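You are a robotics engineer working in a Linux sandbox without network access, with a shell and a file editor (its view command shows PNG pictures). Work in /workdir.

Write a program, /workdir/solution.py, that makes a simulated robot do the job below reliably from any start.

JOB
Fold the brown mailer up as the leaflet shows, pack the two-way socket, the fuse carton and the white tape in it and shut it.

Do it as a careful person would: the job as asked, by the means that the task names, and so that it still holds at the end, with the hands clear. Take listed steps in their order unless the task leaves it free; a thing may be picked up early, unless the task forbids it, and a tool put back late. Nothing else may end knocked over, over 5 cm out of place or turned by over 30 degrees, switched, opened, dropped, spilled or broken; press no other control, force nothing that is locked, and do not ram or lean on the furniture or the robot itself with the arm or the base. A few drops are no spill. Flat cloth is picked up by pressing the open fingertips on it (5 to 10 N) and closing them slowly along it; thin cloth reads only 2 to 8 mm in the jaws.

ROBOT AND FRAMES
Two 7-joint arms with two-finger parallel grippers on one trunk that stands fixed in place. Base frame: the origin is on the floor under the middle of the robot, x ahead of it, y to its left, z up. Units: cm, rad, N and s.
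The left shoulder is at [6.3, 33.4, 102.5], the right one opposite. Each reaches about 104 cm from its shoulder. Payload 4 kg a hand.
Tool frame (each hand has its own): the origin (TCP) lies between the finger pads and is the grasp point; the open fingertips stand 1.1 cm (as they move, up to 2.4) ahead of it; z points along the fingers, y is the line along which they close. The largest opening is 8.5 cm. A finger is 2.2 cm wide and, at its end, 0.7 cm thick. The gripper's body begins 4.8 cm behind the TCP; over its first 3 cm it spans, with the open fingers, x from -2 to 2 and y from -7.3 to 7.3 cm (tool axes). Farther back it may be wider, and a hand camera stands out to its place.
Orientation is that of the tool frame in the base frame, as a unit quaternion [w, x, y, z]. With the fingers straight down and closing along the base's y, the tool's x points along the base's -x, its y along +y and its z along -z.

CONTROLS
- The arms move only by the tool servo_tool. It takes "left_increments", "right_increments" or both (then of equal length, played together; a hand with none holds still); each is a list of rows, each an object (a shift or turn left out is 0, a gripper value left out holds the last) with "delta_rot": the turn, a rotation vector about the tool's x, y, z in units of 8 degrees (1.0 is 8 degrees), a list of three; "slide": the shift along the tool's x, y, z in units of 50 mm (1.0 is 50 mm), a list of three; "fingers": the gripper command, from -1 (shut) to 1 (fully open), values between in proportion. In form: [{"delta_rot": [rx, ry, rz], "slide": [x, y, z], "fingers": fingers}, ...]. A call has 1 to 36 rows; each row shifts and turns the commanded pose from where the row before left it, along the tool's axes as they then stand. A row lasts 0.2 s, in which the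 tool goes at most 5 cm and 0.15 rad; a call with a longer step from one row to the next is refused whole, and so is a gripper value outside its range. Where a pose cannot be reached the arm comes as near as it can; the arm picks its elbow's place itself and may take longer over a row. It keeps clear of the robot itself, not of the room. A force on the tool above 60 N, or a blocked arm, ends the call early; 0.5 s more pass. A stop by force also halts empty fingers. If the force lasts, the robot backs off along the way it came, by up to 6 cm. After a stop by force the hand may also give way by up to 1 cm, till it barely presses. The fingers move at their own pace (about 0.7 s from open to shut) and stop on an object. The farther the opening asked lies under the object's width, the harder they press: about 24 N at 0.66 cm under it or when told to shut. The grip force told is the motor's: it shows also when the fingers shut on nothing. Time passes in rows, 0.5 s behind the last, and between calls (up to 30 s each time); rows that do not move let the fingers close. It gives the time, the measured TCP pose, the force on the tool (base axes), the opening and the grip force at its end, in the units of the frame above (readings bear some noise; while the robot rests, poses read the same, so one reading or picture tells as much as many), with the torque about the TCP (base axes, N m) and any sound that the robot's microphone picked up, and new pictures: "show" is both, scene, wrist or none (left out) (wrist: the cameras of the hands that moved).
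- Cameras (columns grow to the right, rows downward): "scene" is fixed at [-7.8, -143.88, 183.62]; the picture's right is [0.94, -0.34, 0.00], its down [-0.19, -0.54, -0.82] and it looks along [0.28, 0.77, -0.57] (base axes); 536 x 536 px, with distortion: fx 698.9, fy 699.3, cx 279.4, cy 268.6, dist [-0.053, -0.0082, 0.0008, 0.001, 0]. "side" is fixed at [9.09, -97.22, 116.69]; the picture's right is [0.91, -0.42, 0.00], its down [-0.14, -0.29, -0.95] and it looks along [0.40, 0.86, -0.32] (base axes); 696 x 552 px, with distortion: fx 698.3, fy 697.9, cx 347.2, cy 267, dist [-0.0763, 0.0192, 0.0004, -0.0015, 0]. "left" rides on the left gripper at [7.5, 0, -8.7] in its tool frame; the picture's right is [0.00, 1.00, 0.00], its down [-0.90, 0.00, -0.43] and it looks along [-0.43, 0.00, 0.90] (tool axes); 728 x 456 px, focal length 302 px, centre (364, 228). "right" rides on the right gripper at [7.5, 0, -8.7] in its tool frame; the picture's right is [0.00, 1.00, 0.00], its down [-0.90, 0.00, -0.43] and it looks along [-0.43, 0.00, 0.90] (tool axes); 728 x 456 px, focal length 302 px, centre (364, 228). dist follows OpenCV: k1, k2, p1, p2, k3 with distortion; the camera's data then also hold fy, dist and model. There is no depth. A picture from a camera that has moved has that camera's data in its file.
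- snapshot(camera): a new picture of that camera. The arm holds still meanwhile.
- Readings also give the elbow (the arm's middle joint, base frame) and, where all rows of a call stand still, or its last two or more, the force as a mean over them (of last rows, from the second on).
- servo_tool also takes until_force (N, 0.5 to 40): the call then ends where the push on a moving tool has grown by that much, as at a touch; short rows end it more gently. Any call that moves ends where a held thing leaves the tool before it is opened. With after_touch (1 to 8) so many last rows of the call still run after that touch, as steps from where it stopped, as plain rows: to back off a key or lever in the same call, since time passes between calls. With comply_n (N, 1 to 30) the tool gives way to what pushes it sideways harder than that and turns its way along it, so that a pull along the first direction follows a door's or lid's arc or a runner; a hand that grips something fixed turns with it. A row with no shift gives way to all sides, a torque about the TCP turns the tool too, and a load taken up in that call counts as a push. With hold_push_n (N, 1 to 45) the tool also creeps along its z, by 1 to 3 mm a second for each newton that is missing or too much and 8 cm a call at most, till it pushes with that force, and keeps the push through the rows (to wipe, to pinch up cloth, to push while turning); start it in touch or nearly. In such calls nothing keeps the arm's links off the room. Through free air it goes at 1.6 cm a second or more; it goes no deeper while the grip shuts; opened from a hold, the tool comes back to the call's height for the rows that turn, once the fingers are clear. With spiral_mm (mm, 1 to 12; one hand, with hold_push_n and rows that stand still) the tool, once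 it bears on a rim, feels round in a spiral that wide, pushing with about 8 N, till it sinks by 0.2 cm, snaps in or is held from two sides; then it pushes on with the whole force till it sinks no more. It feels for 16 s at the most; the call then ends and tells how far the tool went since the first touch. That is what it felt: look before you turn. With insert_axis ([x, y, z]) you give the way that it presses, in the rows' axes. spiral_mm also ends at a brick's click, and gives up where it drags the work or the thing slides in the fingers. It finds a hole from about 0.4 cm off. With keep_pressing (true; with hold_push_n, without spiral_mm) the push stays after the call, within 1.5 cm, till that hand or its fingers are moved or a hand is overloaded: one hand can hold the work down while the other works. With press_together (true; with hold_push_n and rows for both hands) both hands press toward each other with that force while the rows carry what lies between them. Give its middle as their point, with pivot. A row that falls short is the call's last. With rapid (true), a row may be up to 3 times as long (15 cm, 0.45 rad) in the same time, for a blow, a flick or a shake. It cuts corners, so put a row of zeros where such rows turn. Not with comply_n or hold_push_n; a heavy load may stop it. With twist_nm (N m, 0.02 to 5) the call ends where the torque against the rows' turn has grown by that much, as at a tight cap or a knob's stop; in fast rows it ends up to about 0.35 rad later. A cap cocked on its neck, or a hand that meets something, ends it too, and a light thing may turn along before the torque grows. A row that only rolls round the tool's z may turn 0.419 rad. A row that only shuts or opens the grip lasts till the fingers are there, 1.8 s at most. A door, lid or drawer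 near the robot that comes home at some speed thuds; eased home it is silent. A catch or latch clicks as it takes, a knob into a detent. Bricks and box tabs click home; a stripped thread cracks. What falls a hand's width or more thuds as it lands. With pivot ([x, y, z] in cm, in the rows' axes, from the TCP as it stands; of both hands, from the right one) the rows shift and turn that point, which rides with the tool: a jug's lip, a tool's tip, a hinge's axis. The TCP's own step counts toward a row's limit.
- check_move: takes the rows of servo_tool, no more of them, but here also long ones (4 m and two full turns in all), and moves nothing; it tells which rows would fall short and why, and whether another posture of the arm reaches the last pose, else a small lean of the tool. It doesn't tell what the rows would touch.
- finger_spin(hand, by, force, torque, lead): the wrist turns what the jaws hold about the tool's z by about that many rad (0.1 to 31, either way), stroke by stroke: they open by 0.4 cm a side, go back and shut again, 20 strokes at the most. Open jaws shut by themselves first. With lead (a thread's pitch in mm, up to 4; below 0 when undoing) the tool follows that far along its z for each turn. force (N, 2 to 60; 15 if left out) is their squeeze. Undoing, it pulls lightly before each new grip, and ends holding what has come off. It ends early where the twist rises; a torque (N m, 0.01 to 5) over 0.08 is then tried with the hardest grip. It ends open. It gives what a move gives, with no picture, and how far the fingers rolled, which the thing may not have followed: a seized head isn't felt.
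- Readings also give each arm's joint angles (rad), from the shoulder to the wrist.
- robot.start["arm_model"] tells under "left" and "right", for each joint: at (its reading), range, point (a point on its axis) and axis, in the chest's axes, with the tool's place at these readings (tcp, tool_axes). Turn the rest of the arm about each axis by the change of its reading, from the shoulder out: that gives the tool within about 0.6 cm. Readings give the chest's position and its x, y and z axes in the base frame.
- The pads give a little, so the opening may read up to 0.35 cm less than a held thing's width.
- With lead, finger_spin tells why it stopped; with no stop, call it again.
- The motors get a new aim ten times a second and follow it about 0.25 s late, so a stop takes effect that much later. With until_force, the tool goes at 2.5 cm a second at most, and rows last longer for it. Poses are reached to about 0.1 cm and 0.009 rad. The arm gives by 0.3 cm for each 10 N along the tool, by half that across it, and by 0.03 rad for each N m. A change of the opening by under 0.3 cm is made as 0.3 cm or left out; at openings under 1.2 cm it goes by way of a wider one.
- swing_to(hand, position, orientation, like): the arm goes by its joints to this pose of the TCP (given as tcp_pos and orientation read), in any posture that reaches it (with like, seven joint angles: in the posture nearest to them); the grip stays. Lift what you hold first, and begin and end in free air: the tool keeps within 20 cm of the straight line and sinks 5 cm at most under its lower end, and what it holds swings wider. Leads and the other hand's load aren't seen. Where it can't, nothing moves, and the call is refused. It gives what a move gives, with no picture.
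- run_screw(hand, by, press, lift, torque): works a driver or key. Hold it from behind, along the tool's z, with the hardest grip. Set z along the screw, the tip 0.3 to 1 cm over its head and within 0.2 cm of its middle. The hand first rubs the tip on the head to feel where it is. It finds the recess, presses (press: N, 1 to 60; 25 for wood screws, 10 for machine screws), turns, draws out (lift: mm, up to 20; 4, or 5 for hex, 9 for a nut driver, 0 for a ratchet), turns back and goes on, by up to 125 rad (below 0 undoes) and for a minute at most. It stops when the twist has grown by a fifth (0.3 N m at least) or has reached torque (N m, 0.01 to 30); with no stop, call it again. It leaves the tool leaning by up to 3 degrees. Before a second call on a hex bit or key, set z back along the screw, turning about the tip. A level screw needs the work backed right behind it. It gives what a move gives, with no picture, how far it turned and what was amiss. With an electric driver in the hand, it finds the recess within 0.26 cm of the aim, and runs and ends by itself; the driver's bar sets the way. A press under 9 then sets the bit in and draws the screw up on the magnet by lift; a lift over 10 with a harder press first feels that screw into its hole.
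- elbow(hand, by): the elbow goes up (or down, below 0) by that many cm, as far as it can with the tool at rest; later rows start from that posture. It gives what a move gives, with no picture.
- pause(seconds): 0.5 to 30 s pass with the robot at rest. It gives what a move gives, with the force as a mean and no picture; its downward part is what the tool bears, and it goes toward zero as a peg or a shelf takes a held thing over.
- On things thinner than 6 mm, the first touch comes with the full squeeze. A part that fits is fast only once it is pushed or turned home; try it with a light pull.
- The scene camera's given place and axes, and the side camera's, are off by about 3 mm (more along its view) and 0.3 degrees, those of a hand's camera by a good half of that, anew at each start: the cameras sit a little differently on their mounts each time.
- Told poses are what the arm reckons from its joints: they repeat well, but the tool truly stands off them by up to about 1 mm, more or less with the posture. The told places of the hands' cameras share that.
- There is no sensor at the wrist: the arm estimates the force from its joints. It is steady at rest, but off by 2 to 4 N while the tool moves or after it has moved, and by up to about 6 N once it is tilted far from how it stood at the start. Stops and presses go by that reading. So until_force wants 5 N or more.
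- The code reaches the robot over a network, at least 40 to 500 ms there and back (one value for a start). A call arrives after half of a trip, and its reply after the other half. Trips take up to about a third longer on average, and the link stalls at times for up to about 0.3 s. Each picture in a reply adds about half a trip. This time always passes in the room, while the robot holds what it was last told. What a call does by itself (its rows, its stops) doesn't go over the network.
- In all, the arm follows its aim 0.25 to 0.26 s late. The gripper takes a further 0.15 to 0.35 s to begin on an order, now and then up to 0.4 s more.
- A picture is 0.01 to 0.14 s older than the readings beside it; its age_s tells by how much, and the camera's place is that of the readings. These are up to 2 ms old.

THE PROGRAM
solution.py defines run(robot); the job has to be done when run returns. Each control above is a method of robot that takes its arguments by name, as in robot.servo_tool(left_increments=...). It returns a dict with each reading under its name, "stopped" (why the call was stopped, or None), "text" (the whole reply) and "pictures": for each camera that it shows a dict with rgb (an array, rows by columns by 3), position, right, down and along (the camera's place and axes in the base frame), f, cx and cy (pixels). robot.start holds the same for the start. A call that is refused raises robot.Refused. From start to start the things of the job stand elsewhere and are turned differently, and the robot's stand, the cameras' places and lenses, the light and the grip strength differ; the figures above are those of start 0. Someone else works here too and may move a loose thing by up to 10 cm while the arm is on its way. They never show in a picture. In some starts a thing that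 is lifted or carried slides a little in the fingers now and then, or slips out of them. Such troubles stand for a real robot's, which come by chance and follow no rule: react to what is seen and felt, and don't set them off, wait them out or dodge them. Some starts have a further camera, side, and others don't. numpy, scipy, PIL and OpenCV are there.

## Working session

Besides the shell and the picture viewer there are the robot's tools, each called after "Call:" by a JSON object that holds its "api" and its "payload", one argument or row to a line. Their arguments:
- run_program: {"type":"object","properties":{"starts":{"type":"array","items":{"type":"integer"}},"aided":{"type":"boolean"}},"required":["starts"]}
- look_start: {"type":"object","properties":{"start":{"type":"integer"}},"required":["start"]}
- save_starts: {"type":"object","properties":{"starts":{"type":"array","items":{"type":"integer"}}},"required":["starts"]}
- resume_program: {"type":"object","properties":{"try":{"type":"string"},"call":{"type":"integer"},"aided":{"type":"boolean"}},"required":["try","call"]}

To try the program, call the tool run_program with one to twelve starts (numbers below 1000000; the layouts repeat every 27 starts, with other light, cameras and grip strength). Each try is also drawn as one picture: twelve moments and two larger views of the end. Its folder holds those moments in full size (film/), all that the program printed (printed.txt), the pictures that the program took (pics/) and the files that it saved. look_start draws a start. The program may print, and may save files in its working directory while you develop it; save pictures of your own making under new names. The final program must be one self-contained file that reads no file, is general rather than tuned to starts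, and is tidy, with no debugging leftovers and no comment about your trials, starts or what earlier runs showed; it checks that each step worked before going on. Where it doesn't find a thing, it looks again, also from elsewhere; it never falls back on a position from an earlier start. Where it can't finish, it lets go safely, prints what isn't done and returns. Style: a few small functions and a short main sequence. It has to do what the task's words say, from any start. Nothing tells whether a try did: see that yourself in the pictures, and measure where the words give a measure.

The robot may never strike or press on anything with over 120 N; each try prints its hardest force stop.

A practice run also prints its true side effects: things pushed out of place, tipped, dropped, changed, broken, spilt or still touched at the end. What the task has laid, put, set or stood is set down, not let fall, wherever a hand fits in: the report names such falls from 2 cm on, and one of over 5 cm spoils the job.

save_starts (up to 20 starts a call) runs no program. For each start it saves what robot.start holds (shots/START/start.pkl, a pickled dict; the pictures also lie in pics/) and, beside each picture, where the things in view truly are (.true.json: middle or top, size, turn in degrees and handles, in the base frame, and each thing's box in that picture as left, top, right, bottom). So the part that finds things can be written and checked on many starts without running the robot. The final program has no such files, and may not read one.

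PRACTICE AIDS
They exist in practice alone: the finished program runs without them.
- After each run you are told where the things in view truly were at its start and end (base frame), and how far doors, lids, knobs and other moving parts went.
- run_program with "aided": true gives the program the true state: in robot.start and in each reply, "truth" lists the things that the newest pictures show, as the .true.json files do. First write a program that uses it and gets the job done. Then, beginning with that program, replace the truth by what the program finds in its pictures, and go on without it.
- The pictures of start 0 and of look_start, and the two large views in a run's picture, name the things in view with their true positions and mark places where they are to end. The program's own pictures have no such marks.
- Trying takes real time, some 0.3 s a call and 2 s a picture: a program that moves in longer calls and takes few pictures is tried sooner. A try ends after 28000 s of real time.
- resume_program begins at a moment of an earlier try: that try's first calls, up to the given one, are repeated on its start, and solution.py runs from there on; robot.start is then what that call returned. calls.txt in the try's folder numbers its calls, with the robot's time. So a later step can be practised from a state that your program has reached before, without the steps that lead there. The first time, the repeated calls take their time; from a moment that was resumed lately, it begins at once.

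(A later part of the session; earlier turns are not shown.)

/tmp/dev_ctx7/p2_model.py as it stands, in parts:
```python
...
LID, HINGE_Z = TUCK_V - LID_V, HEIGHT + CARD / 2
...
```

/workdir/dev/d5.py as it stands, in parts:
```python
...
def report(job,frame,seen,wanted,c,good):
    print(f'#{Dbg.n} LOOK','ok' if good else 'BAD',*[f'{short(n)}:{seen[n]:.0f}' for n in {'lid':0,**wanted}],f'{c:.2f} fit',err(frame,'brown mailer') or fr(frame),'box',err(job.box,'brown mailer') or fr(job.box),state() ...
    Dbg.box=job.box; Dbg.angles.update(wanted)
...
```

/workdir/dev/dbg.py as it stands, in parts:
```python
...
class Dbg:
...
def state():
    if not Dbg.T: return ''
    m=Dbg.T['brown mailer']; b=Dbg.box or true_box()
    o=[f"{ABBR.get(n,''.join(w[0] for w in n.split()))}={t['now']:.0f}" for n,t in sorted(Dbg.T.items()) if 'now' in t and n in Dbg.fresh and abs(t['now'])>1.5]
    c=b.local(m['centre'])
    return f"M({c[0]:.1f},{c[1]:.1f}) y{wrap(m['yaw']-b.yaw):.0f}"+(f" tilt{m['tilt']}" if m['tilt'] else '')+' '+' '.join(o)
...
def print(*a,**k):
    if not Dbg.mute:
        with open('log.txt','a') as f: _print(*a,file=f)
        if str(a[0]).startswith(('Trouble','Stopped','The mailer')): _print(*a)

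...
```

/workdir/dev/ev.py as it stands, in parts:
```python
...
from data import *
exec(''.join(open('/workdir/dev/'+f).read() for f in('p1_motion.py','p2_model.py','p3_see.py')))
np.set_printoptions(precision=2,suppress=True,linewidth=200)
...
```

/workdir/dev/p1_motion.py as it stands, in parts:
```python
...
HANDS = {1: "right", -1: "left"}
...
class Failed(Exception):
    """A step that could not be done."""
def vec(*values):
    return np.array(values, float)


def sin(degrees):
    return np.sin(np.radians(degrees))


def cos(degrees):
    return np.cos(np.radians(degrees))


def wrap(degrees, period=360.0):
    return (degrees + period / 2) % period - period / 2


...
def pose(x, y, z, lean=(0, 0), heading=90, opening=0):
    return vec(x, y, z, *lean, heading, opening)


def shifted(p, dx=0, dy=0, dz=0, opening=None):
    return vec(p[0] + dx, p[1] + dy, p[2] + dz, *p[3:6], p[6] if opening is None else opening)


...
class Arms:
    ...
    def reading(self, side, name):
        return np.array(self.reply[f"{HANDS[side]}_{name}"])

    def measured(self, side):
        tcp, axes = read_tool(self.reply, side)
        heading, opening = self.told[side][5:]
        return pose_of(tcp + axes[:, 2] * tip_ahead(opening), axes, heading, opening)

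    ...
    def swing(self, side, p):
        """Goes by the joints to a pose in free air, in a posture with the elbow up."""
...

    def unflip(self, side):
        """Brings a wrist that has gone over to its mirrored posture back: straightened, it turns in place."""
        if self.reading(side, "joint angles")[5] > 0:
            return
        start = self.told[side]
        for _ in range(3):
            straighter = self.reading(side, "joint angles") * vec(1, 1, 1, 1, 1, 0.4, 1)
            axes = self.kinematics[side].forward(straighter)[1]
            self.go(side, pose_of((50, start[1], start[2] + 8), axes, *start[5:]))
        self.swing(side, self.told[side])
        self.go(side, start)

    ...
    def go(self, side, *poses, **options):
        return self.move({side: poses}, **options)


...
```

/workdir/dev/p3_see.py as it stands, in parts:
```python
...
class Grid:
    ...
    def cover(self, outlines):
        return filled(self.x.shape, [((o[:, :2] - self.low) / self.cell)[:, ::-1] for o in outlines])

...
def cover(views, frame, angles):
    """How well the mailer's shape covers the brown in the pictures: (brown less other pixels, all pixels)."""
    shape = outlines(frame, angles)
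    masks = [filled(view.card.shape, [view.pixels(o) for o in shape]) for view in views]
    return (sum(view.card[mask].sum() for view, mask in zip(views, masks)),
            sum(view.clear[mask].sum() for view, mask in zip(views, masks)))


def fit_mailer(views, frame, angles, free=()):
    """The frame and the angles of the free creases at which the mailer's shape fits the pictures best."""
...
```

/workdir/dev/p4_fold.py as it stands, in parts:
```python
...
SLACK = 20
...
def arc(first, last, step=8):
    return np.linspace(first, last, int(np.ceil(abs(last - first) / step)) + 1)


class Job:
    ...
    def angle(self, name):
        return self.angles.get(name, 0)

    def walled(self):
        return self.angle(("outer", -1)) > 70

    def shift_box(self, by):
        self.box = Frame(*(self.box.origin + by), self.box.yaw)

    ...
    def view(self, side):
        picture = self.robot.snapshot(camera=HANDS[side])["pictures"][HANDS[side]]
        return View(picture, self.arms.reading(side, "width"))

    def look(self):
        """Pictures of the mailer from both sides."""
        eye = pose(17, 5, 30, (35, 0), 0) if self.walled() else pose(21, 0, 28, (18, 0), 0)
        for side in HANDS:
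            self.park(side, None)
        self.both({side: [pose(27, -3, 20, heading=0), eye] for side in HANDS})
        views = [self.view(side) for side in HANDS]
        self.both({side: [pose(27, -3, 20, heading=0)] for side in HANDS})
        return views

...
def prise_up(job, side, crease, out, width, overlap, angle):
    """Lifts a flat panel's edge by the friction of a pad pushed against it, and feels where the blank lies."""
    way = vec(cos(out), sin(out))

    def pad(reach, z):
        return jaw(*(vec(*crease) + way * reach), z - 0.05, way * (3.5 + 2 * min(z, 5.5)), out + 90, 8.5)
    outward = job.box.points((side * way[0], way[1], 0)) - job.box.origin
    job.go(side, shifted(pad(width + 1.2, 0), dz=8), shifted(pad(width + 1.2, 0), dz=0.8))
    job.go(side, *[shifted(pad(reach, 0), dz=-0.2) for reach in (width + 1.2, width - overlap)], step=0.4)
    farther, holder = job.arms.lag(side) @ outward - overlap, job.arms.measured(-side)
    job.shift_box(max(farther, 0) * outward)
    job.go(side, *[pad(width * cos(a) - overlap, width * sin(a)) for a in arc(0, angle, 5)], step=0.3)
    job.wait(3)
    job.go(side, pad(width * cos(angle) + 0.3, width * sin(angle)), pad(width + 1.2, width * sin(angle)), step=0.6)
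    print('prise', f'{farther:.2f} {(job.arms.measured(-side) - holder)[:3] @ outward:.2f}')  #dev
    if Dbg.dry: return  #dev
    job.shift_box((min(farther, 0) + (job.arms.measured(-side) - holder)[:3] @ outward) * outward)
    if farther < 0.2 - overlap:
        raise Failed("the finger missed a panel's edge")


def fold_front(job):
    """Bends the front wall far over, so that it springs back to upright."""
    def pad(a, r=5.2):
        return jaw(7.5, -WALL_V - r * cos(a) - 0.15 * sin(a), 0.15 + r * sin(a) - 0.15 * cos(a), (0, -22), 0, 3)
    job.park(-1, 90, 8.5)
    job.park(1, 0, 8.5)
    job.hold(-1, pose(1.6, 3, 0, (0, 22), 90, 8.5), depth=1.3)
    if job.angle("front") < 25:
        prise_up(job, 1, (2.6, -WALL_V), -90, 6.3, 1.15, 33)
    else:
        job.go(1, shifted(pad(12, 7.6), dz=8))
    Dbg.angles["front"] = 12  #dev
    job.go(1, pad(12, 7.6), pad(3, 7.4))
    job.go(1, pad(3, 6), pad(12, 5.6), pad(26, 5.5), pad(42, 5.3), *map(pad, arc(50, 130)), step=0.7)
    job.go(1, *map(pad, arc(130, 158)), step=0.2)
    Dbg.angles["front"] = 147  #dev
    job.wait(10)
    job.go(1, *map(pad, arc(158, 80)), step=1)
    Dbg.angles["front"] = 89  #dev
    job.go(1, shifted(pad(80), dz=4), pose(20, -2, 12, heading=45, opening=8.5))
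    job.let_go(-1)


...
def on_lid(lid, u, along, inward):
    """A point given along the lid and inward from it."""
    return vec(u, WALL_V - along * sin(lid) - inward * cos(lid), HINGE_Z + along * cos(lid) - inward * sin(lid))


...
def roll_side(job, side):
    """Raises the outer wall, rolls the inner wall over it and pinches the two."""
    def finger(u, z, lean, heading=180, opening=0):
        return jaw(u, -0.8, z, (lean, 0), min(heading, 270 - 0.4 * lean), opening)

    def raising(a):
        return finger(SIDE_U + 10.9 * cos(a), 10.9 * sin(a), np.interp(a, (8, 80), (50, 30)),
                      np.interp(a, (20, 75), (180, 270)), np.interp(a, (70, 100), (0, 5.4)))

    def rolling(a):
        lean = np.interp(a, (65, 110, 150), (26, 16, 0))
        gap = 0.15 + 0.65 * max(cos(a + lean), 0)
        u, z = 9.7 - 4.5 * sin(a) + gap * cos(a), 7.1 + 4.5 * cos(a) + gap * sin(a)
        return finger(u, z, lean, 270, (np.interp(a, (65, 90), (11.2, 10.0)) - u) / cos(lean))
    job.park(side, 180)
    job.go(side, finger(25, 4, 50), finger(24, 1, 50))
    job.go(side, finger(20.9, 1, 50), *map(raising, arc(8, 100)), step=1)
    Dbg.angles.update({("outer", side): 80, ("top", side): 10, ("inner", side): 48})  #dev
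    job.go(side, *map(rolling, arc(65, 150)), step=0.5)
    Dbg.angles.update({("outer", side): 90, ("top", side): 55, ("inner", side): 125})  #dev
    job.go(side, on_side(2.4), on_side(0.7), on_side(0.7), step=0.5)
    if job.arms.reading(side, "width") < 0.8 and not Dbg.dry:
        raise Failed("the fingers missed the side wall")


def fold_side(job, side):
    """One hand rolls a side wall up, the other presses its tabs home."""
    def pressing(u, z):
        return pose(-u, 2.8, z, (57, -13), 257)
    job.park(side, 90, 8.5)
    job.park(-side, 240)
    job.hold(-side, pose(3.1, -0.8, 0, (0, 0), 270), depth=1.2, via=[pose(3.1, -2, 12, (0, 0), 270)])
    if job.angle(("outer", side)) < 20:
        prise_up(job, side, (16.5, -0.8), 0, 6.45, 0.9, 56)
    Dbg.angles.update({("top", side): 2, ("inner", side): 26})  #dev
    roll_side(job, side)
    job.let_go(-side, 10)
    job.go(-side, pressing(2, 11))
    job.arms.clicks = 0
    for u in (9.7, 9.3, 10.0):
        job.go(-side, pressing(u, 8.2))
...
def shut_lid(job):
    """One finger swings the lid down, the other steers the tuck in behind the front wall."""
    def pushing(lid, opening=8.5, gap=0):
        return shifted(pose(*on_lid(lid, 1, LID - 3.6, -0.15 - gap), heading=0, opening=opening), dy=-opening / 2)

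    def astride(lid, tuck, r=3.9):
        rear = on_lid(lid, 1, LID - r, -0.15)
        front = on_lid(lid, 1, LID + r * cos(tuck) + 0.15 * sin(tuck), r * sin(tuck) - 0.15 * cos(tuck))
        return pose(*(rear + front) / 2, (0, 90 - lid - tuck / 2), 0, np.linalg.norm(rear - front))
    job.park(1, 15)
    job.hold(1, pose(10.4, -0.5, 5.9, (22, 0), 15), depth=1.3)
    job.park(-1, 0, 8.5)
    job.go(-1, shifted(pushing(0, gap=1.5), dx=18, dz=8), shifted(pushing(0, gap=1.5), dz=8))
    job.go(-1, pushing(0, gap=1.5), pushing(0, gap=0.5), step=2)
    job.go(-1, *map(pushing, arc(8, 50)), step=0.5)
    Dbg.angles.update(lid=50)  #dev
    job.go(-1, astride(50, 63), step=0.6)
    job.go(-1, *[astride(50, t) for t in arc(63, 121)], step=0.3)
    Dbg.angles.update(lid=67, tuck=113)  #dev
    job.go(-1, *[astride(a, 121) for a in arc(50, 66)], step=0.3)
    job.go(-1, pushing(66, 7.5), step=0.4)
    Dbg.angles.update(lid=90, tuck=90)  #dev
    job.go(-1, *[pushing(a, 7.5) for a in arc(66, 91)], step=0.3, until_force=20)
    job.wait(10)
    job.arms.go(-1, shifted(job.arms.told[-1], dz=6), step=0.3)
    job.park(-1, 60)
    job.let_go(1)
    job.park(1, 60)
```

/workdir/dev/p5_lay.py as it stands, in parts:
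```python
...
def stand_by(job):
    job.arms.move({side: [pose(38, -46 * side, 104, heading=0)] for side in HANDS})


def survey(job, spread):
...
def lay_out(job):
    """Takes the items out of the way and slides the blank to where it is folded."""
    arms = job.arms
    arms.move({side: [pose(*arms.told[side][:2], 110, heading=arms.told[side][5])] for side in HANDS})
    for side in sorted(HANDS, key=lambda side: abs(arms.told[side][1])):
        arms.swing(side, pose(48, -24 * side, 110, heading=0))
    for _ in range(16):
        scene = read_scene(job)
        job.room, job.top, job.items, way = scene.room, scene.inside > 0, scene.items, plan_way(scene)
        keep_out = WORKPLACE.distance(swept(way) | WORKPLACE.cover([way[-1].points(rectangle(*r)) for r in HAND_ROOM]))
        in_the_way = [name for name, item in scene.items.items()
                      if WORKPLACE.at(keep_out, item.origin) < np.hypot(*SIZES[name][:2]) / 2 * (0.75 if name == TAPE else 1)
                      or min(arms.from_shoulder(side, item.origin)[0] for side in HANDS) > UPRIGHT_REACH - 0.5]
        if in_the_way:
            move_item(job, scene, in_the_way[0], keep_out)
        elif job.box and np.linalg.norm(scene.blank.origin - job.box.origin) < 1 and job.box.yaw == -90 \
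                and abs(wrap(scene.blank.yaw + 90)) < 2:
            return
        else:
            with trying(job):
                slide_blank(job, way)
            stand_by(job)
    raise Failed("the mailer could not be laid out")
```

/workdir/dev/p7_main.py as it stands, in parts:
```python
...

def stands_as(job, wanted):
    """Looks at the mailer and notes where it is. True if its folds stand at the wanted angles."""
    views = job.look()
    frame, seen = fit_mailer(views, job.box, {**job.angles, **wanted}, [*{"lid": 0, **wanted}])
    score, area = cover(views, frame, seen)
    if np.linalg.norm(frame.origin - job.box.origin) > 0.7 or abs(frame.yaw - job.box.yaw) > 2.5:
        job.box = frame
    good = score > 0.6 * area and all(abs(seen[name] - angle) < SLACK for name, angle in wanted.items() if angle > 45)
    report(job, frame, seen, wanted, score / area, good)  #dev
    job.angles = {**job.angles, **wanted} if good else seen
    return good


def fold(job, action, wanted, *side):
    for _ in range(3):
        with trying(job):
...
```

View /tmp/a.png

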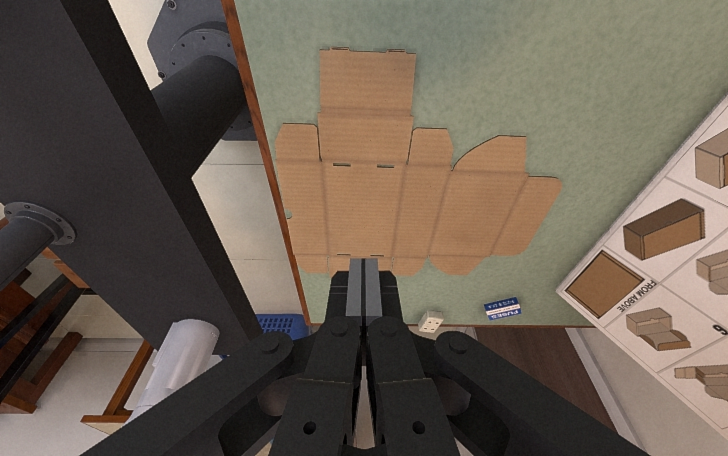

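```bash
cd /workdir/dev; cp -r . /tmp/dev_ctx8; python3 - <<'E'
import re
def sub(f,a,b):
    s=open(f).read(); assert s.count(a)==1,(f,a,s.count(a)); open(f,'w').write(s.replace(a,b))
# posture reset
sub('p1_motion.py','''    def unflip(self, side):''','''    def settle(self):
        """Brings the elbows, which wander in the course of the work, back up and apart."""
        for side in HANDS:
            with suppress(Failed, self.robot.Refused):
                self.swing(side, self.told[side])

    def unflip(self, side):''')
sub('p4_fold.py','''        views = [self.view(side) for side in HANDS]
''','''        views = [self.view(side) for side in HANDS]
        self.arms.settle()
''')
sub('p5_lay.py','''                and abs(wrap(scene.blank.yaw + 90)) < 2:
            return
''','''                and abs(wrap(scene.blank.yaw + 90)) < 2.5:
            job.box = scene.blank
            return
''')
sub('p5_lay.py','''pose(38, -46 * side, 104, heading=0)] for side in HANDS})
''','''pose(38, -46 * side, 104, heading=0)] for side in HANDS})
    job.arms.settle()
''')
# prise
sub('p4_fold.py','''    job.shift_box((min(farther, 0) + (job.arms.measured(-side) - holder)[:3] @ outward) * outward)
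    if farther < 0.2 - overlap:
        raise Failed("the finger missed a panel's edge")
''','''    if farther > 0.15 - overlap:
        job.shift_box((min(farther, 0) + (job.arms.measured(-side) - holder)[:3] @ outward) * outward)
''')
sub('p4_fold.py','if job.angle("front") < 25:','if job.angle("front") < 55:')
sub('p4_fold.py','if job.angle(("outer", side)) < 20:','if job.angle(("outer", side)) < 35:')
sub('p4_fold.py','''    job.go(side, finger(25, 4, 50), finger(24, 1, 50))
    job.go(side, finger(20.9, 1, 50), *map(raising, arc(8, 100)), step=1)
''','''    job.go(side, finger(25.5, 4, 38), finger(24.6, 0.75, 38))
    job.go(side, finger(23.2, 0.75, 38), finger(20.9, 1.1, 50), *map(raising, arc(8, 100)), step=1)
''')
sub('p4_fold.py','''    if job.arms.reading(side, "width") < 0.8 and''','''    print('pinch', job.arms.reading(side, "width"), state())  #dev
    if job.arms.reading(side, "width") < 0.8 and''')
# lid
sub('p4_fold.py','''    def pushing(lid, opening=8.5, gap=0):
        return shifted(pose(*on_lid(lid, 1, LID - 3.6, -0.15 - gap), heading=0, opening=opening), dy=-opening / 2)
''','''    def pushing(lid, opening=8.5, gap=0, lean=0, r=3.6):
        rear = on_lid(lid, 1, LID - r, -0.15 - gap)
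        return pose(*rear - opening / 2 * vec(0, cos(lean), -sin(lean)), (0, lean), 0, opening)
''')
sub('p4_fold.py','''    job.go(-1, *map(pushing, arc(8, 50)), step=0.5)
''','''    job.go(-1, *map(pushing, arc(8, 24)), *[pushing(a, lean=1.3 * (a - 32), r=2.9) for a in arc(32, 50)], step=0.5)
''')
# look
sub('p7_main.py','''def stands_as(job, wanted):
    """Looks at the mailer and notes where it is. True if its folds stand at the wanted angles."""
    views = job.look()
    frame, seen = fit_mailer(views, job.box, {**job.angles, **wanted}, [*{"lid": 0, **wanted}])
    score, area = cover(views, frame, seen)
    if np.linalg.norm(frame.origin - job.box.origin) > 0.7 or abs(frame.yaw - job.box.yaw) > 2.5:
        job.box = frame
    good = score > 0.6 * area and all(abs(seen[name] - angle) < SLACK for name, angle in wanted.items() if angle > 45)
    report(job, frame, seen, wanted, score / area, good)  #dev
''','''def stands_as(job, wanted):
    """Looks at the mailer and notes where it is. True if its folds stand at the wanted angles."""
    def judged(guess):
        frame, seen = fit_mailer(views, job.box, guess, [*{"lid": 0, **wanted}])
        score, area = cover(views, frame, seen)
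        Dbg.cover = score / area  #dev
        bent = all(seen[name] > angle - SLACK for name, angle in wanted.items() if angle > 45)
        return score, bent and score > 0.6 * area, frame, seen
    views = job.look()
    fit = judged({**job.angles, **wanted})
    _, good, frame, seen = fit if fit[1] else max(fit, judged(job.angles), key=lambda fit: fit[0])
    if not job.walled() or np.linalg.norm(frame.origin - job.box.origin) > 0.7 or abs(frame.yaw - job.box.yaw) > 2.5:
        job.box = frame
    report(job, frame, seen, wanted, Dbg.cover, good)  #dev
''')
E
grep -n "swing_to" fake.py; ./all; time X=44 ./dry 0 > /tmp/dry.txt; wc -l /tmp/dry.txt; grep -i "shut_lid\|roll_side\|Trouble\|Stopped\|mailer" /tmp/dry.txt | cut -c1-200
```

```text
113:    def swing_to(s,hand,position,orientation,like):
38 /tmp/dry.txt
#153:fold1404>fold_side>roll_side HANDS:1.1(l.driv-/r.fing+) 
#154:fold1404>fold_side>roll_side HANDS:1.1(l.driv-/r.coup+) 
#197:fold1404>fold_side>roll_side>park r/rtop:0.5(coup-) r/rinner:0.5(coup-) 
#198:fold1404>fold_side>roll_side>park r/rtop:0.5(coup-) r/rinner:0.5(coup-) 
#199:fold1404>fold_side>roll_side r/rtop:0.5(coup-) r/rinner:0.5(coup-) 
#200:fold1404>fold_side>roll_side r/rtop:0.5(coup-) r/rinner:0.5(coup-) 
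#201:fold1404>fold_side>roll_side r/rtop:0.5(coup-) r/rinner:0.5(coup-) HANDS:1.1(l.fing-/r.driv+) 
#202:fold1404>fold_side>roll_side HANDS:1.1(l.coup-/r.driv+) r/rtop:0.5(coup-) r/rinner:0.5(coup-) 
#385:fold1404>shut_lid l/tuck:-0.1(knuck+) 
real	2m41.813s
user	2m39.409s
sys	0m0.975s
```

Call:
{"api": "run_program", "payload": {
  "starts": [21,29,32,33,35],
  "aided": true
}}

```text
start 21: the program ran to its end; ended at 444 s after 172 calls; force stops 1, the hardest at 60 N; side effects: none; picture: runs/056_start21/film.png
truly, at the start (base frame, cm): brown mailer middle [50.9, 10.7, 72.2], turned 145.0 degrees; two-way socket middle [52.8, -27.1, 73.0], turned 77.0 degrees; brown mailer inside top [50.6, 10.4, 72.3], turned 145.0 degrees; fuse carton middle [73.3, -25.3, 72.9], turned -153.0 degrees; white tape middle [68.0, 29.2, 72.9], turned -15.0 degrees; brown mailer right front ear middle [46.0, 24.7, 72.2], turned to -0.0 degrees (shut 90.0, open 0.0); brown mailer front wall middle [55.9, 17.9, 72.2], turned to -0.0 degrees (shut 90.0, open 0.0); brown mailer right outer wall middle [40.2, 18.2, 72.2], turned to -0.0 degrees (shut 90.0, open 0.0); brown mailer right wall top middle [37.4, 20.2, 72.2], turned to -0.0 degrees (shut 90.0, open 0.0); brown mailer right inner wall middle [34.6, 22.2, 72.2], turned to -0.0 degrees (shut 90.0, open 0.0); brown mailer left lid wing middle [49.9, -9.9, 72.2], turned to -0.0 degrees (shut 90.0, open 0.0); brown mailer right back ear middle [36.1, 10.5, 72.2], turned to -0.0 degrees (shut 90.0, open 0.0); brown mailer tuck flap middle [36.1, -10.3, 72.1], turned to 0.0 degrees (shut 90.0, open 0.0); brown mailer back wall middle [45.8, 3.5, 72.2], turned to -0.0 degrees (shut 90.0, open 0.0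); brown mailer left front ear middle [65.7, 10.9, 72.2], turned to -0.0 degrees (shut 90.0, open 0.0); brown mailer left back ear middle [55.7, -3.3, 72.2], turned to -0.0 degrees (shut 90.0, open 0.0)
truly, at the end (base frame, cm): brown mailer middle [42.9, 0.1, 72.2], turned -91.0 degrees; two-way socket middle [58.9, -30.5, 73.0], turned 78.0 degrees; brown mailer inside top [43.3, 0.1, 72.3], turned -91.0 degrees; fuse carton middle [73.3, -25.3, 72.9], turned -153.0 degrees; white tape middle [68.2, 37.2, 72.9], turned -14.0 degrees; brown mailer right inner wall middle [42.5, -19.8, 72.2], turned to -0.0 degrees (shut 90.0, open 0.0); brown mailer left inner wall middle [43.3, 20.0, 72.2], turned to -0.0 degrees (shut 90.0, open 0.0); brown mailer right wall top middle [42.6, -16.4, 72.2], turned to -0.0 degrees (shut 90.0, open 0.0); brown mailer left wall top middle [43.3, 16.6, 72.2], turned to -0.0 degrees (shut 90.0, open 0.0); brown mailer right outer wall middle [42.6, -12.9, 72.2], turned to 0.1 degrees (shut 90.0, open 0.0); brown mailer left outer wall middle [43.2, 13.1, 72.2], turned to 0.0 degrees (shut 90.0, open 0.0); brown mailer left front ear middle [34.5, 12.3, 72.2], turned to 0.3 degrees (shut 90.0, open 0.0); brown mailer right front ear middle [34.0, -11.7, 72.2], turned to 0.1 degrees (shut 90.0, open 0.0); brown mailer right back ear middle [51.3, -12.1, 72.2], turned to 0.2 degrees (shut 90.0, open 0.0); brown mailer left back ear middle [51.8, 11.9, 72.2], turned to 0.1 degrees (shut 90.0, open 0.0); brown mailer right lid wing middle [60.1, -11.3, 72.2], turned to 0.0 degrees (shut 90.0, open 0.0)
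truly, parts that move: brown mailer right front ear turns from 90 (shut) to 0 (open) degrees: -0 at the start, -0 to 0.1 on the way, 0.1 at the end; brown mailer front wall turns from 90 (shut) to 0 (open) degrees: -0 at the start, -0 to 0.1 on the way, 0.1 at the end; brown mailer right outer wall turns from 90 (shut) to 0 (open) degrees: -0 at the start, -0 to 0.1 on the way, 0.1 at the end; brown mailer right wall top turns from 90 (shut) to 0 (open) degrees: -0 at the start, -0 to -0 on the way, -0 at the end; brown mailer right inner wall turns from 90 (shut) to 0 (open) degrees: -0 at the start, -0 to -0 on the way, -0 at the end; brown mailer left lid wing turns from 90 (shut) to 0 (open) degrees: -0 at the start, -0 to 0.1 on the way, 0.1 at the end; brown mailer right back ear turns from 90 (shut) to 0 (open) degrees: -0 at the start, -0 to 0.2 on the way, 0.2 at the end; brown mailer tuck flap turns from 90 (shut) to 0 (open) degrees: 0 at the start, 0 to 0 on the way, 0 at the end
Trouble: stopped in row 9 (left hand): the force on the tool passed its limit at 60 N (the readings are from after the stop); the commanded pose is now the measured one
Stopped: the card does not stay as it should. Not done: fold the front wall, fold the back wall, fold the right ears, fold the left ears, fold the right wall, fold the left wall, place the box, pack the two-way socket, pack the fuse carton, pack the white tape, look the box over, fold the tuck flap, fold the right wing, fold the left wing, shut the lid.

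start 29: the program ran to its end; ended at 1331 s after 470 calls; force stops 0; side effects: none; picture: runs/056_start29/film.png
truly, at the start (base frame, cm): brown mailer middle [42.0, -11.4, 72.1], turned -106.0 degrees; two-way socket middle [38.9, -41.6, 73.0], turned 117.0 degrees; brown mailer inside top [42.4, -11.6, 72.3], turned -106.0 degrees; fuse carton middle [53.1, -37.4, 72.9], turned -174.0 degrees; white tape middle [59.7, 2.7, 72.9], turned -115.0 degrees; brown mailer left front ear middle [37.0, 2.5, 72.1], turned to -0.0 degrees (shut 90.0, open 0.0); brown mailer left outer wall middle [45.6, 1.0, 72.1], turned to -0.0 degrees (shut 90.0, open 0.0); brown mailer front wall middle [33.6, -9.0, 72.1], turned to 0.0 degrees (shut 90.0, open 0.0); brown mailer left wall top middle [46.6, 4.4, 72.1], turned to 0.0 degrees (shut 90.0, open 0.0); brown mailer left inner wall middle [47.5, 7.7, 72.1], turned to 0.0 degrees (shut 90.0, open 0.0); brown mailer left back ear middle [53.7, -2.3, 72.1], turned to 0.0 degrees (shut 90.0, open 0.0); brown mailer back wall middle [50.5, -13.9, 72.1], turned to -0.0 degrees (shut 90.0, open 0.0); brown mailer right front ear middle [30.4, -20.6, 72.1], turned to -0.0 degrees (shut 90.0, open 0.0); brown mailer right outer wall middle [38.4, -23.9, 72.1], turned to -0.0 degrees (shut 90.0, open 0.0); brown mailer right inner wall middle [36.5, -30.6, 72.1], turned to 0.0 degrees (shut 90.0, open 0.0); brown mailer left lid wing middle [61.9, -5.7, 72.1], turned to 0.0 degrees (shut 90.0, open 0.0)
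truly, at the end (base frame, cm): brown mailer middle [52.3, 0.1, 72.1], turned -86.0 degrees; two-way socket middle [53.4, -5.7, 73.3], turned 3.0 degrees; brown mailer inside top [52.7, 0.2, 72.3], turned -86.0 degrees; fuse carton middle [52.7, 5.8, 73.2], turned 6.0 degrees; white tape middle [53.0, 0.1, 73.2], turned 76.0 degrees; brown mailer right wall top middle [53.0, -9.4, 78.5], turned to 87.8 degrees (shut 90.0, open 0.0); brown mailer left wall top middle [51.7, 9.6, 78.5], turned to 86.9 degrees (shut 90.0, open 0.0); brown mailer right outer wall middle [53.1, -9.7, 75.3], turned to 89.6 degrees (shut 90.0, open 0.0); brown mailer left outer wall middle [51.6, 10.0, 75.3], turned to 89.6 degrees (shut 90.0, open 0.0); brown mailer right front ear middle [49.9, -9.6, 75.2], turned to 89.5 degrees (shut 90.0, open 0.0); brown mailer left front ear middle [48.5, 9.4, 75.2], turned to 89.5 degrees (shut 90.0, open 0.0); brown mailer right lid wing middle [53.0, -8.5, 76.2], turned to 91.5 degrees (shut 90.0, open 0.0); brown mailer left lid wing middle [51.8, 8.8, 76.2], turned to 91.1 degrees (shut 90.0, open 0.0); brown mailer right inner wall middle [53.0, -9.0, 75.4], turned to 91.5 degrees (shut 90.0, open 0.0); brown mailer left inner wall middle [51.7, 9.2, 75.4], turned to 92.4 degrees (shut 90.0, open 0.0); brown mailer right back ear middle [56.2, -9.1, 75.2], turned to 89.5 degrees (shut 90.0, open 0.0)
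truly, parts that move: brown mailer left front ear turns from 90 (shut) to 0 (open) degrees: -0 at the start, -44.8 to 148.7 on the way, 89.5 at the end; brown mailer left outer wall turns from 90 (shut) to 0 (open) degrees: -0 at the start, -0 to 90.5 on the way, 89.6 at the end; brown mailer front wall turns from 90 (shut) to 0 (open) degrees: 0 at the start, 0 to 151 on the way, 89.9 at the end; brown mailer left wall top turns from 90 (shut) to 0 (open) degrees: 0 at the start, 0 to 90 on the way, 86.9 at the end; brown mailer left inner wall turns from 90 (shut) to 0 (open) degrees: 0 at the start, 0 to 137.8 on the way, 92.4 at the end; brown mailer left back ear turns from 90 (shut) to 0 (open) degrees: 0 at the start, -45.4 to 144.2 on the way, 89.5 at the end; brown mailer back wall turns from 90 (shut) to 0 (open) degrees: -0 at the start, -0 to 152.4 on the way, 90.2 at the end; brown mailer right front ear turns from 90 (shut) to 0 (open) degrees: -0 at the start, -44.8 to 150.5 on the way, 89.5 at the end
The mailer is folded, packed and shut.

start 32: the program ran to its end; ended at 1443 s after 514 calls; force stops 0; side effects: none; picture: runs/056_start32/film.png
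truly, at the start (base frame, cm): brown mailer middle [55.4, 5.7, 72.2], turned -87.0 degrees; two-way socket middle [54.5, -24.9, 73.0], turned -81.0 degrees; brown mailer inside top [55.8, 5.7, 72.3], turned -87.0 degrees; fuse carton middle [73.1, -14.2, 72.9], turned 124.0 degrees; white tape middle [65.0, 42.0, 72.9], turned 17.0 degrees; brown mailer right inner wall middle [56.4, -14.2, 72.2], turned to -0.0 degrees (shut 90.0, open 0.0); brown mailer right wall top middle [56.2, -10.7, 72.2], turned to -0.0 degrees (shut 90.0, open 0.0); brown mailer right outer wall middle [56.0, -7.3, 72.2], turned to 0.0 degrees (shut 90.0, open 0.0); brown mailer left inner wall middle [54.3, 25.6, 72.2], turned to -0.0 degrees (shut 90.0, open 0.0); brown mailer left wall top middle [54.5, 22.2, 72.2], turned to -0.0 degrees (shut 90.0, open 0.0); brown mailer right front ear middle [47.3, -6.7, 72.2], turned to -0.0 degrees (shut 90.0, open 0.0); brown mailer left front ear middle [46.1, 17.2, 72.2], turned to -0.0 degrees (shut 90.0, open 0.0); brown mailer left outer wall middle [54.7, 18.7, 72.2], turned to 0.0 degrees (shut 90.0, open 0.0); brown mailer right back ear middle [64.6, -5.8, 72.2], turned to -0.0 degrees (shut 90.0, open 0.0); brown mailer left back ear middle [63.4, 18.1, 72.2], turned to -0.0 degrees (shut 90.0, open 0.0); brown mailer front wall middle [46.6, 5.3, 72.2], turned to -0.0 degrees (shut 90.0, open 0.0)
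truly, at the end (base frame, cm): brown mailer middle [52.2, 0.3, 72.1], turned -85.0 degrees; two-way socket middle [53.1, -5.5, 73.3], turned -176.0 degrees; brown mailer inside top [52.6, 0.4, 72.3], turned -85.0 degrees; fuse carton middle [52.1, 6.0, 73.2], turned 6.0 degrees; white tape middle [52.6, 0.3, 73.2], turned -168.0 degrees; brown mailer right wall top middle [52.9, -9.2, 78.5], turned to 88.6 degrees (shut 90.0, open 0.0); brown mailer left wall top middle [51.4, 9.8, 78.5], turned to 84.2 degrees (shut 90.0, open 0.0); brown mailer right outer wall middle [53.0, -9.5, 75.3], turned to 89.6 degrees (shut 90.0, open 0.0); brown mailer right front ear middle [49.8, -9.4, 75.2], turned to 89.5 degrees (shut 90.0, open 0.0); brown mailer left outer wall middle [51.3, 10.2, 75.3], turned to 89.6 degrees (shut 90.0, open 0.0); brown mailer right lid wing middle [52.9, -8.3, 76.1], turned to 91.8 degrees (shut 90.0, open 0.0); brown mailer left front ear middle [48.2, 9.6, 75.2], turned to 89.5 degrees (shut 90.0, open 0.0); brown mailer right inner wall middle [52.9, -8.8, 75.4], turned to 90.8 degrees (shut 90.0, open 0.0); brown mailer left lid wing middle [51.5, 8.9, 76.1], turned to 93.2 degrees (shut 90.0, open 0.0); brown mailer left inner wall middle [51.4, 9.4, 75.4], turned to 95.2 degrees (shut 90.0, open 0.0); brown mailer right back ear middle [56.1, -8.9, 75.1], turned to 89.5 degrees (shut 90.0, open 0.0)
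truly, parts that move: brown mailer right inner wall turns from 90 (shut) to 0 (open) degrees: -0 at the start, -0 to 139.1 on the way, 90.8 at the end; brown mailer right wall top turns from 90 (shut) to 0 (open) degrees: -0 at the start, -0.6 to 90.8 on the way, 88.6 at the end; brown mailer right outer wall turns from 90 (shut) to 0 (open) degrees: 0 at the start, -0.1 to 90.5 on the way, 89.6 at the end; brown mailer left inner wall turns from 90 (shut) to 0 (open) degrees: -0 at the start, -0 to 138.4 on the way, 95.2 at the end; brown mailer left wall top turns from 90 (shut) to 0 (open) degrees: -0 at the start, -0.7 to 87.6 on the way, 84.2 at the end; brown mailer right front ear turns from 90 (shut) to 0 (open) degrees: -0 at the start, -47 to 150.1 on the way, 89.5 at the end; brown mailer left front ear turns from 90 (shut) to 0 (open) degrees: -0 at the start, -47 to 149.9 on the way, 89.5 at the end; brown mailer left outer wall turns from 90 (shut) to 0 (open) degrees: 0 at the start, 0 to 90.5 on the way, 89.6 at the end
The mailer is folded, packed and shut.

start 33: the program ran to its end; ended at 1621 s after 548 calls; force stops 0; side effects: none; picture: runs/056_start33/film.png
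truly, at the start (base frame, cm): brown mailer middle [38.7, -1.6, 72.2], turned -69.0 degrees; two-way socket middle [34.8, -26.1, 73.0], turned -86.0 degrees; brown mailer inside top [39.0, -1.5, 72.3], turned -69.0 degrees; fuse carton middle [62.4, -22.6, 72.9], turned -154.0 degrees; white tape middle [51.2, 37.6, 72.9], turned 49.0 degrees; brown mailer left lid wing middle [51.1, 14.9, 72.2], turned to -0.0 degrees (shut 90.0, open 0.0); brown mailer left back ear middle [42.5, 12.6, 72.2], turned to -0.0 degrees (shut 90.0, open 0.0); brown mailer lid middle [55.0, 4.6, 72.2], turned to -0.0 degrees (shut 90.0, open 0.0); brown mailer tuck flap middle [62.7, 7.5, 72.1], turned to 0.0 degrees (shut 90.0, open 0.0); brown mailer right inner wall middle [45.7, -20.3, 72.2], turned to -0.0 degrees (shut 90.0, open 0.0); brown mailer back wall middle [46.9, 1.5, 72.2], turned to 0.0 degrees (shut 90.0, open 0.0); brown mailer right wall top middle [44.5, -17.1, 72.2], turned to -0.0 degrees (shut 90.0, open 0.0); brown mailer right outer wall middle [43.3, -13.8, 72.2], turned to 0.0 degrees (shut 90.0, open 0.0); brown mailer right back ear middle [51.0, -9.8, 72.2], turned to -0.0 degrees (shut 90.0, open 0.0); brown mailer left outer wall middle [34.0, 10.5, 72.2], turned to 0.0 degrees (shut 90.0, open 0.0); brown mailer left wall top middle [32.8, 13.8, 72.2], turned to -0.0 degrees (shut 90.0, open 0.0)
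truly, at the end (base frame, cm): brown mailer middle [51.6, -0.4, 72.1], turned -83.0 degrees; two-way socket middle [52.7, -6.4, 73.3], turned -173.0 degrees; brown mailer inside top [52.0, -0.3, 72.3], turned -83.0 degrees; fuse carton middle [51.3, 5.3, 73.2], turned 8.0 degrees; white tape middle [51.9, -0.5, 73.2], turned -131.0 degrees; brown mailer right wall top middle [52.8, -9.8, 78.5], turned to 84.2 degrees (shut 90.0, open 0.0); brown mailer left wall top middle [50.4, 9.0, 78.4], turned to 91.1 degrees (shut 90.0, open 0.0); brown mailer left outer wall middle [50.3, 9.4, 75.3], turned to 89.6 degrees (shut 90.0, open 0.0); brown mailer right outer wall middle [52.9, -10.2, 75.3], turned to 89.6 degrees (shut 90.0, open 0.0); brown mailer left front ear middle [47.3, 8.6, 75.2], turned to 89.5 degrees (shut 90.0, open 0.0); brown mailer right front ear middle [49.7, -10.2, 75.2], turned to 89.5 degrees (shut 90.0, open 0.0); brown mailer left lid wing middle [50.6, 8.2, 76.1], turned to 92.4 degrees (shut 90.0, open 0.0); brown mailer right lid wing middle [52.8, -8.9, 76.1], turned to 92.3 degrees (shut 90.0, open 0.0); brown mailer right inner wall middle [52.8, -9.5, 75.4], turned to 95.1 degrees (shut 90.0, open 0.0); brown mailer left inner wall middle [50.4, 8.7, 75.3], turned to 88.3 degrees (shut 90.0, open 0.0); brown mailer left back ear middle [53.5, 9.4, 75.2], turned to 89.5 degrees (shut 90.0, open 0.0)
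truly, parts that move: brown mailer left lid wing turns from 90 (shut) to 0 (open) degrees: -0 at the start, -21 to 158.2 on the way, 92.4 at the end; brown mailer left back ear turns from 90 (shut) to 0 (open) degrees: -0 at the start, -47.8 to 143.2 on the way, 89.5 at the end; brown mailer lid turns from 90 (shut) to 0 (open) degrees: -0 at the start, -31.6 to 90 on the way, 89.7 at the end; brown mailer tuck flap turns from 90 (shut) to 0 (open) degrees: 0 at the start, -0.5 to 137 on the way, 89.9 at the end; brown mailer right inner wall turns from 90 (shut) to 0 (open) degrees: -0 at the start, -0 to 139.1 on the way, 95.1 at the end; brown mailer back wall turns from 90 (shut) to 0 (open) degrees: 0 at the start, 0 to 153.1 on the way, 90.3 at the end; brown mailer right wall top turns from 90 (shut) to 0 (open) degrees: -0 at the start, -0.6 to 87.3 on the way, 84.2 at the end; brown mailer right outer wall turns from 90 (shut) to 0 (open) degrees: 0 at the start, 0 to 90.5 on the way, 89.6 at the end
Trouble: the fingers missed the side wall
Trouble: the fingers missed the side wall
The mailer is folded, packed and shut.

start 35: the program ran to its end; ended at 1492 s after 540 calls; force stops 0; side effects: none; picture: runs/056_start35/film.png
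truly, at the start (base frame, cm): brown mailer middle [58.8, -12.2, 72.2], turned -42.0 degrees; two-way socket middle [47.7, -30.9, 73.0], turned -112.0 degrees; brown mailer inside top [59.1, -11.9, 72.3], turned -42.0 degrees; fuse carton middle [57.3, -33.6, 72.9], turned -178.0 degrees; white tape middle [61.6, 27.4, 72.9], turned -18.0 degrees; brown mailer left back ear middle [55.8, 2.3, 72.2], turned to -0.0 degrees (shut 90.0, open 0.0); brown mailer left lid wing middle [62.5, 8.2, 72.2], turned to -0.0 degrees (shut 90.0, open 0.0); brown mailer left inner wall middle [44.1, 1.3, 72.2], turned to -0.0 degrees (shut 90.0, open 0.0); brown mailer left wall top middle [46.6, -1.1, 72.2], turned to -0.0 degrees (shut 90.0, open 0.0); brown mailer left outer wall middle [49.2, -3.4, 72.2], turned to 0.0 degrees (shut 90.0, open 0.0); brown mailer right front ear middle [61.8, -26.7, 72.2], turned to -0.0 degrees (shut 90.0, open 0.0); brown mailer back wall middle [64.7, -5.7, 72.2], turned to 0.0 degrees (shut 90.0, open 0.0); brown mailer lid middle [70.6, 0.7, 72.2], turned to -0.0 degrees (shut 90.0, open 0.0); brown mailer front wall middle [52.9, -18.7, 72.2], turned to -0.0 degrees (shut 90.0, open 0.0); brown mailer left front ear middle [44.1, -10.5, 72.2], turned to -0.0 degrees (shut 90.0, open 0.0); brown mailer tuck flap middle [76.2, 6.8, 72.1], turned to 0.0 degrees (shut 90.0, open 0.0)
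truly, at the end (base frame, cm): brown mailer middle [52.3, 0.1, 72.1], turned -86.0 degrees; two-way socket middle [53.3, -5.7, 73.3], turned 4.0 degrees; brown mailer inside top [52.7, 0.1, 72.3], turned -86.0 degrees; fuse carton middle [52.3, 5.7, 73.2], turned 5.0 degrees; white tape middle [52.9, 0.1, 73.2], turned 172.0 degrees; brown mailer left wall top middle [51.7, 9.6, 78.5], turned to 85.8 degrees (shut 90.0, open 0.0); brown mailer right wall top middle [53.0, -9.4, 78.5], turned to 85.8 degrees (shut 90.0, open 0.0); brown mailer left outer wall middle [51.6, 9.9, 75.3], turned to 89.6 degrees (shut 90.0, open 0.0); brown mailer right outer wall middle [53.0, -9.7, 75.3], turned to 89.6 degrees (shut 90.0, open 0.0); brown mailer left front ear middle [48.5, 9.4, 75.2], turned to 89.5 degrees (shut 90.0, open 0.0); brown mailer right front ear middle [49.9, -9.6, 75.2], turned to 89.5 degrees (shut 90.0, open 0.0); brown mailer left lid wing middle [51.8, 8.7, 76.1], turned to 93.3 degrees (shut 90.0, open 0.0); brown mailer left inner wall middle [51.7, 9.2, 75.4], turned to 93.5 degrees (shut 90.0, open 0.0); brown mailer right lid wing middle [53.0, -8.4, 76.1], turned to 94.1 degrees (shut 90.0, open 0.0); brown mailer right inner wall middle [53.0, -9.0, 75.4], turned to 93.6 degrees (shut 90.0, open 0.0); brown mailer left back ear middle [54.8, 9.8, 75.1], turned to 89.5 degrees (shut 90.0, open 0.0)
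truly, parts that move: brown mailer left back ear turns from 90 (shut) to 0 (open) degrees: -0 at the start, -43.5 to 145.4 on the way, 89.5 at the end; brown mailer left lid wing turns from 90 (shut) to 0 (open) degrees: -0 at the start, -21.2 to 156.5 on the way, 93.3 at the end; brown mailer left inner wall turns from 90 (shut) to 0 (open) degrees: -0 at the start, -0 to 140.7 on the way, 93.5 at the end; brown mailer left wall top turns from 90 (shut) to 0 (open) degrees: -0 at the start, -0 to 89.2 on the way, 85.8 at the end; brown mailer left outer wall turns from 90 (shut) to 0 (open) degrees: 0 at the start, 0 to 90.6 on the way, 89.6 at the end; brown mailer right front ear turns from 90 (shut) to 0 (open) degrees: -0 at the start, -39.4 to 149.9 on the way, 89.5 at the end; brown mailer back wall turns from 90 (shut) to 0 (open) degrees: 0 at the start, 0 to 151.9 on the way, 90.5 at the end; brown mailer lid turns from 90 (shut) to 0 (open) degrees: -0 at the start, -28.4 to 90.1 on the way, 89.8 at the end
The mailer is folded, packed and shut.
```

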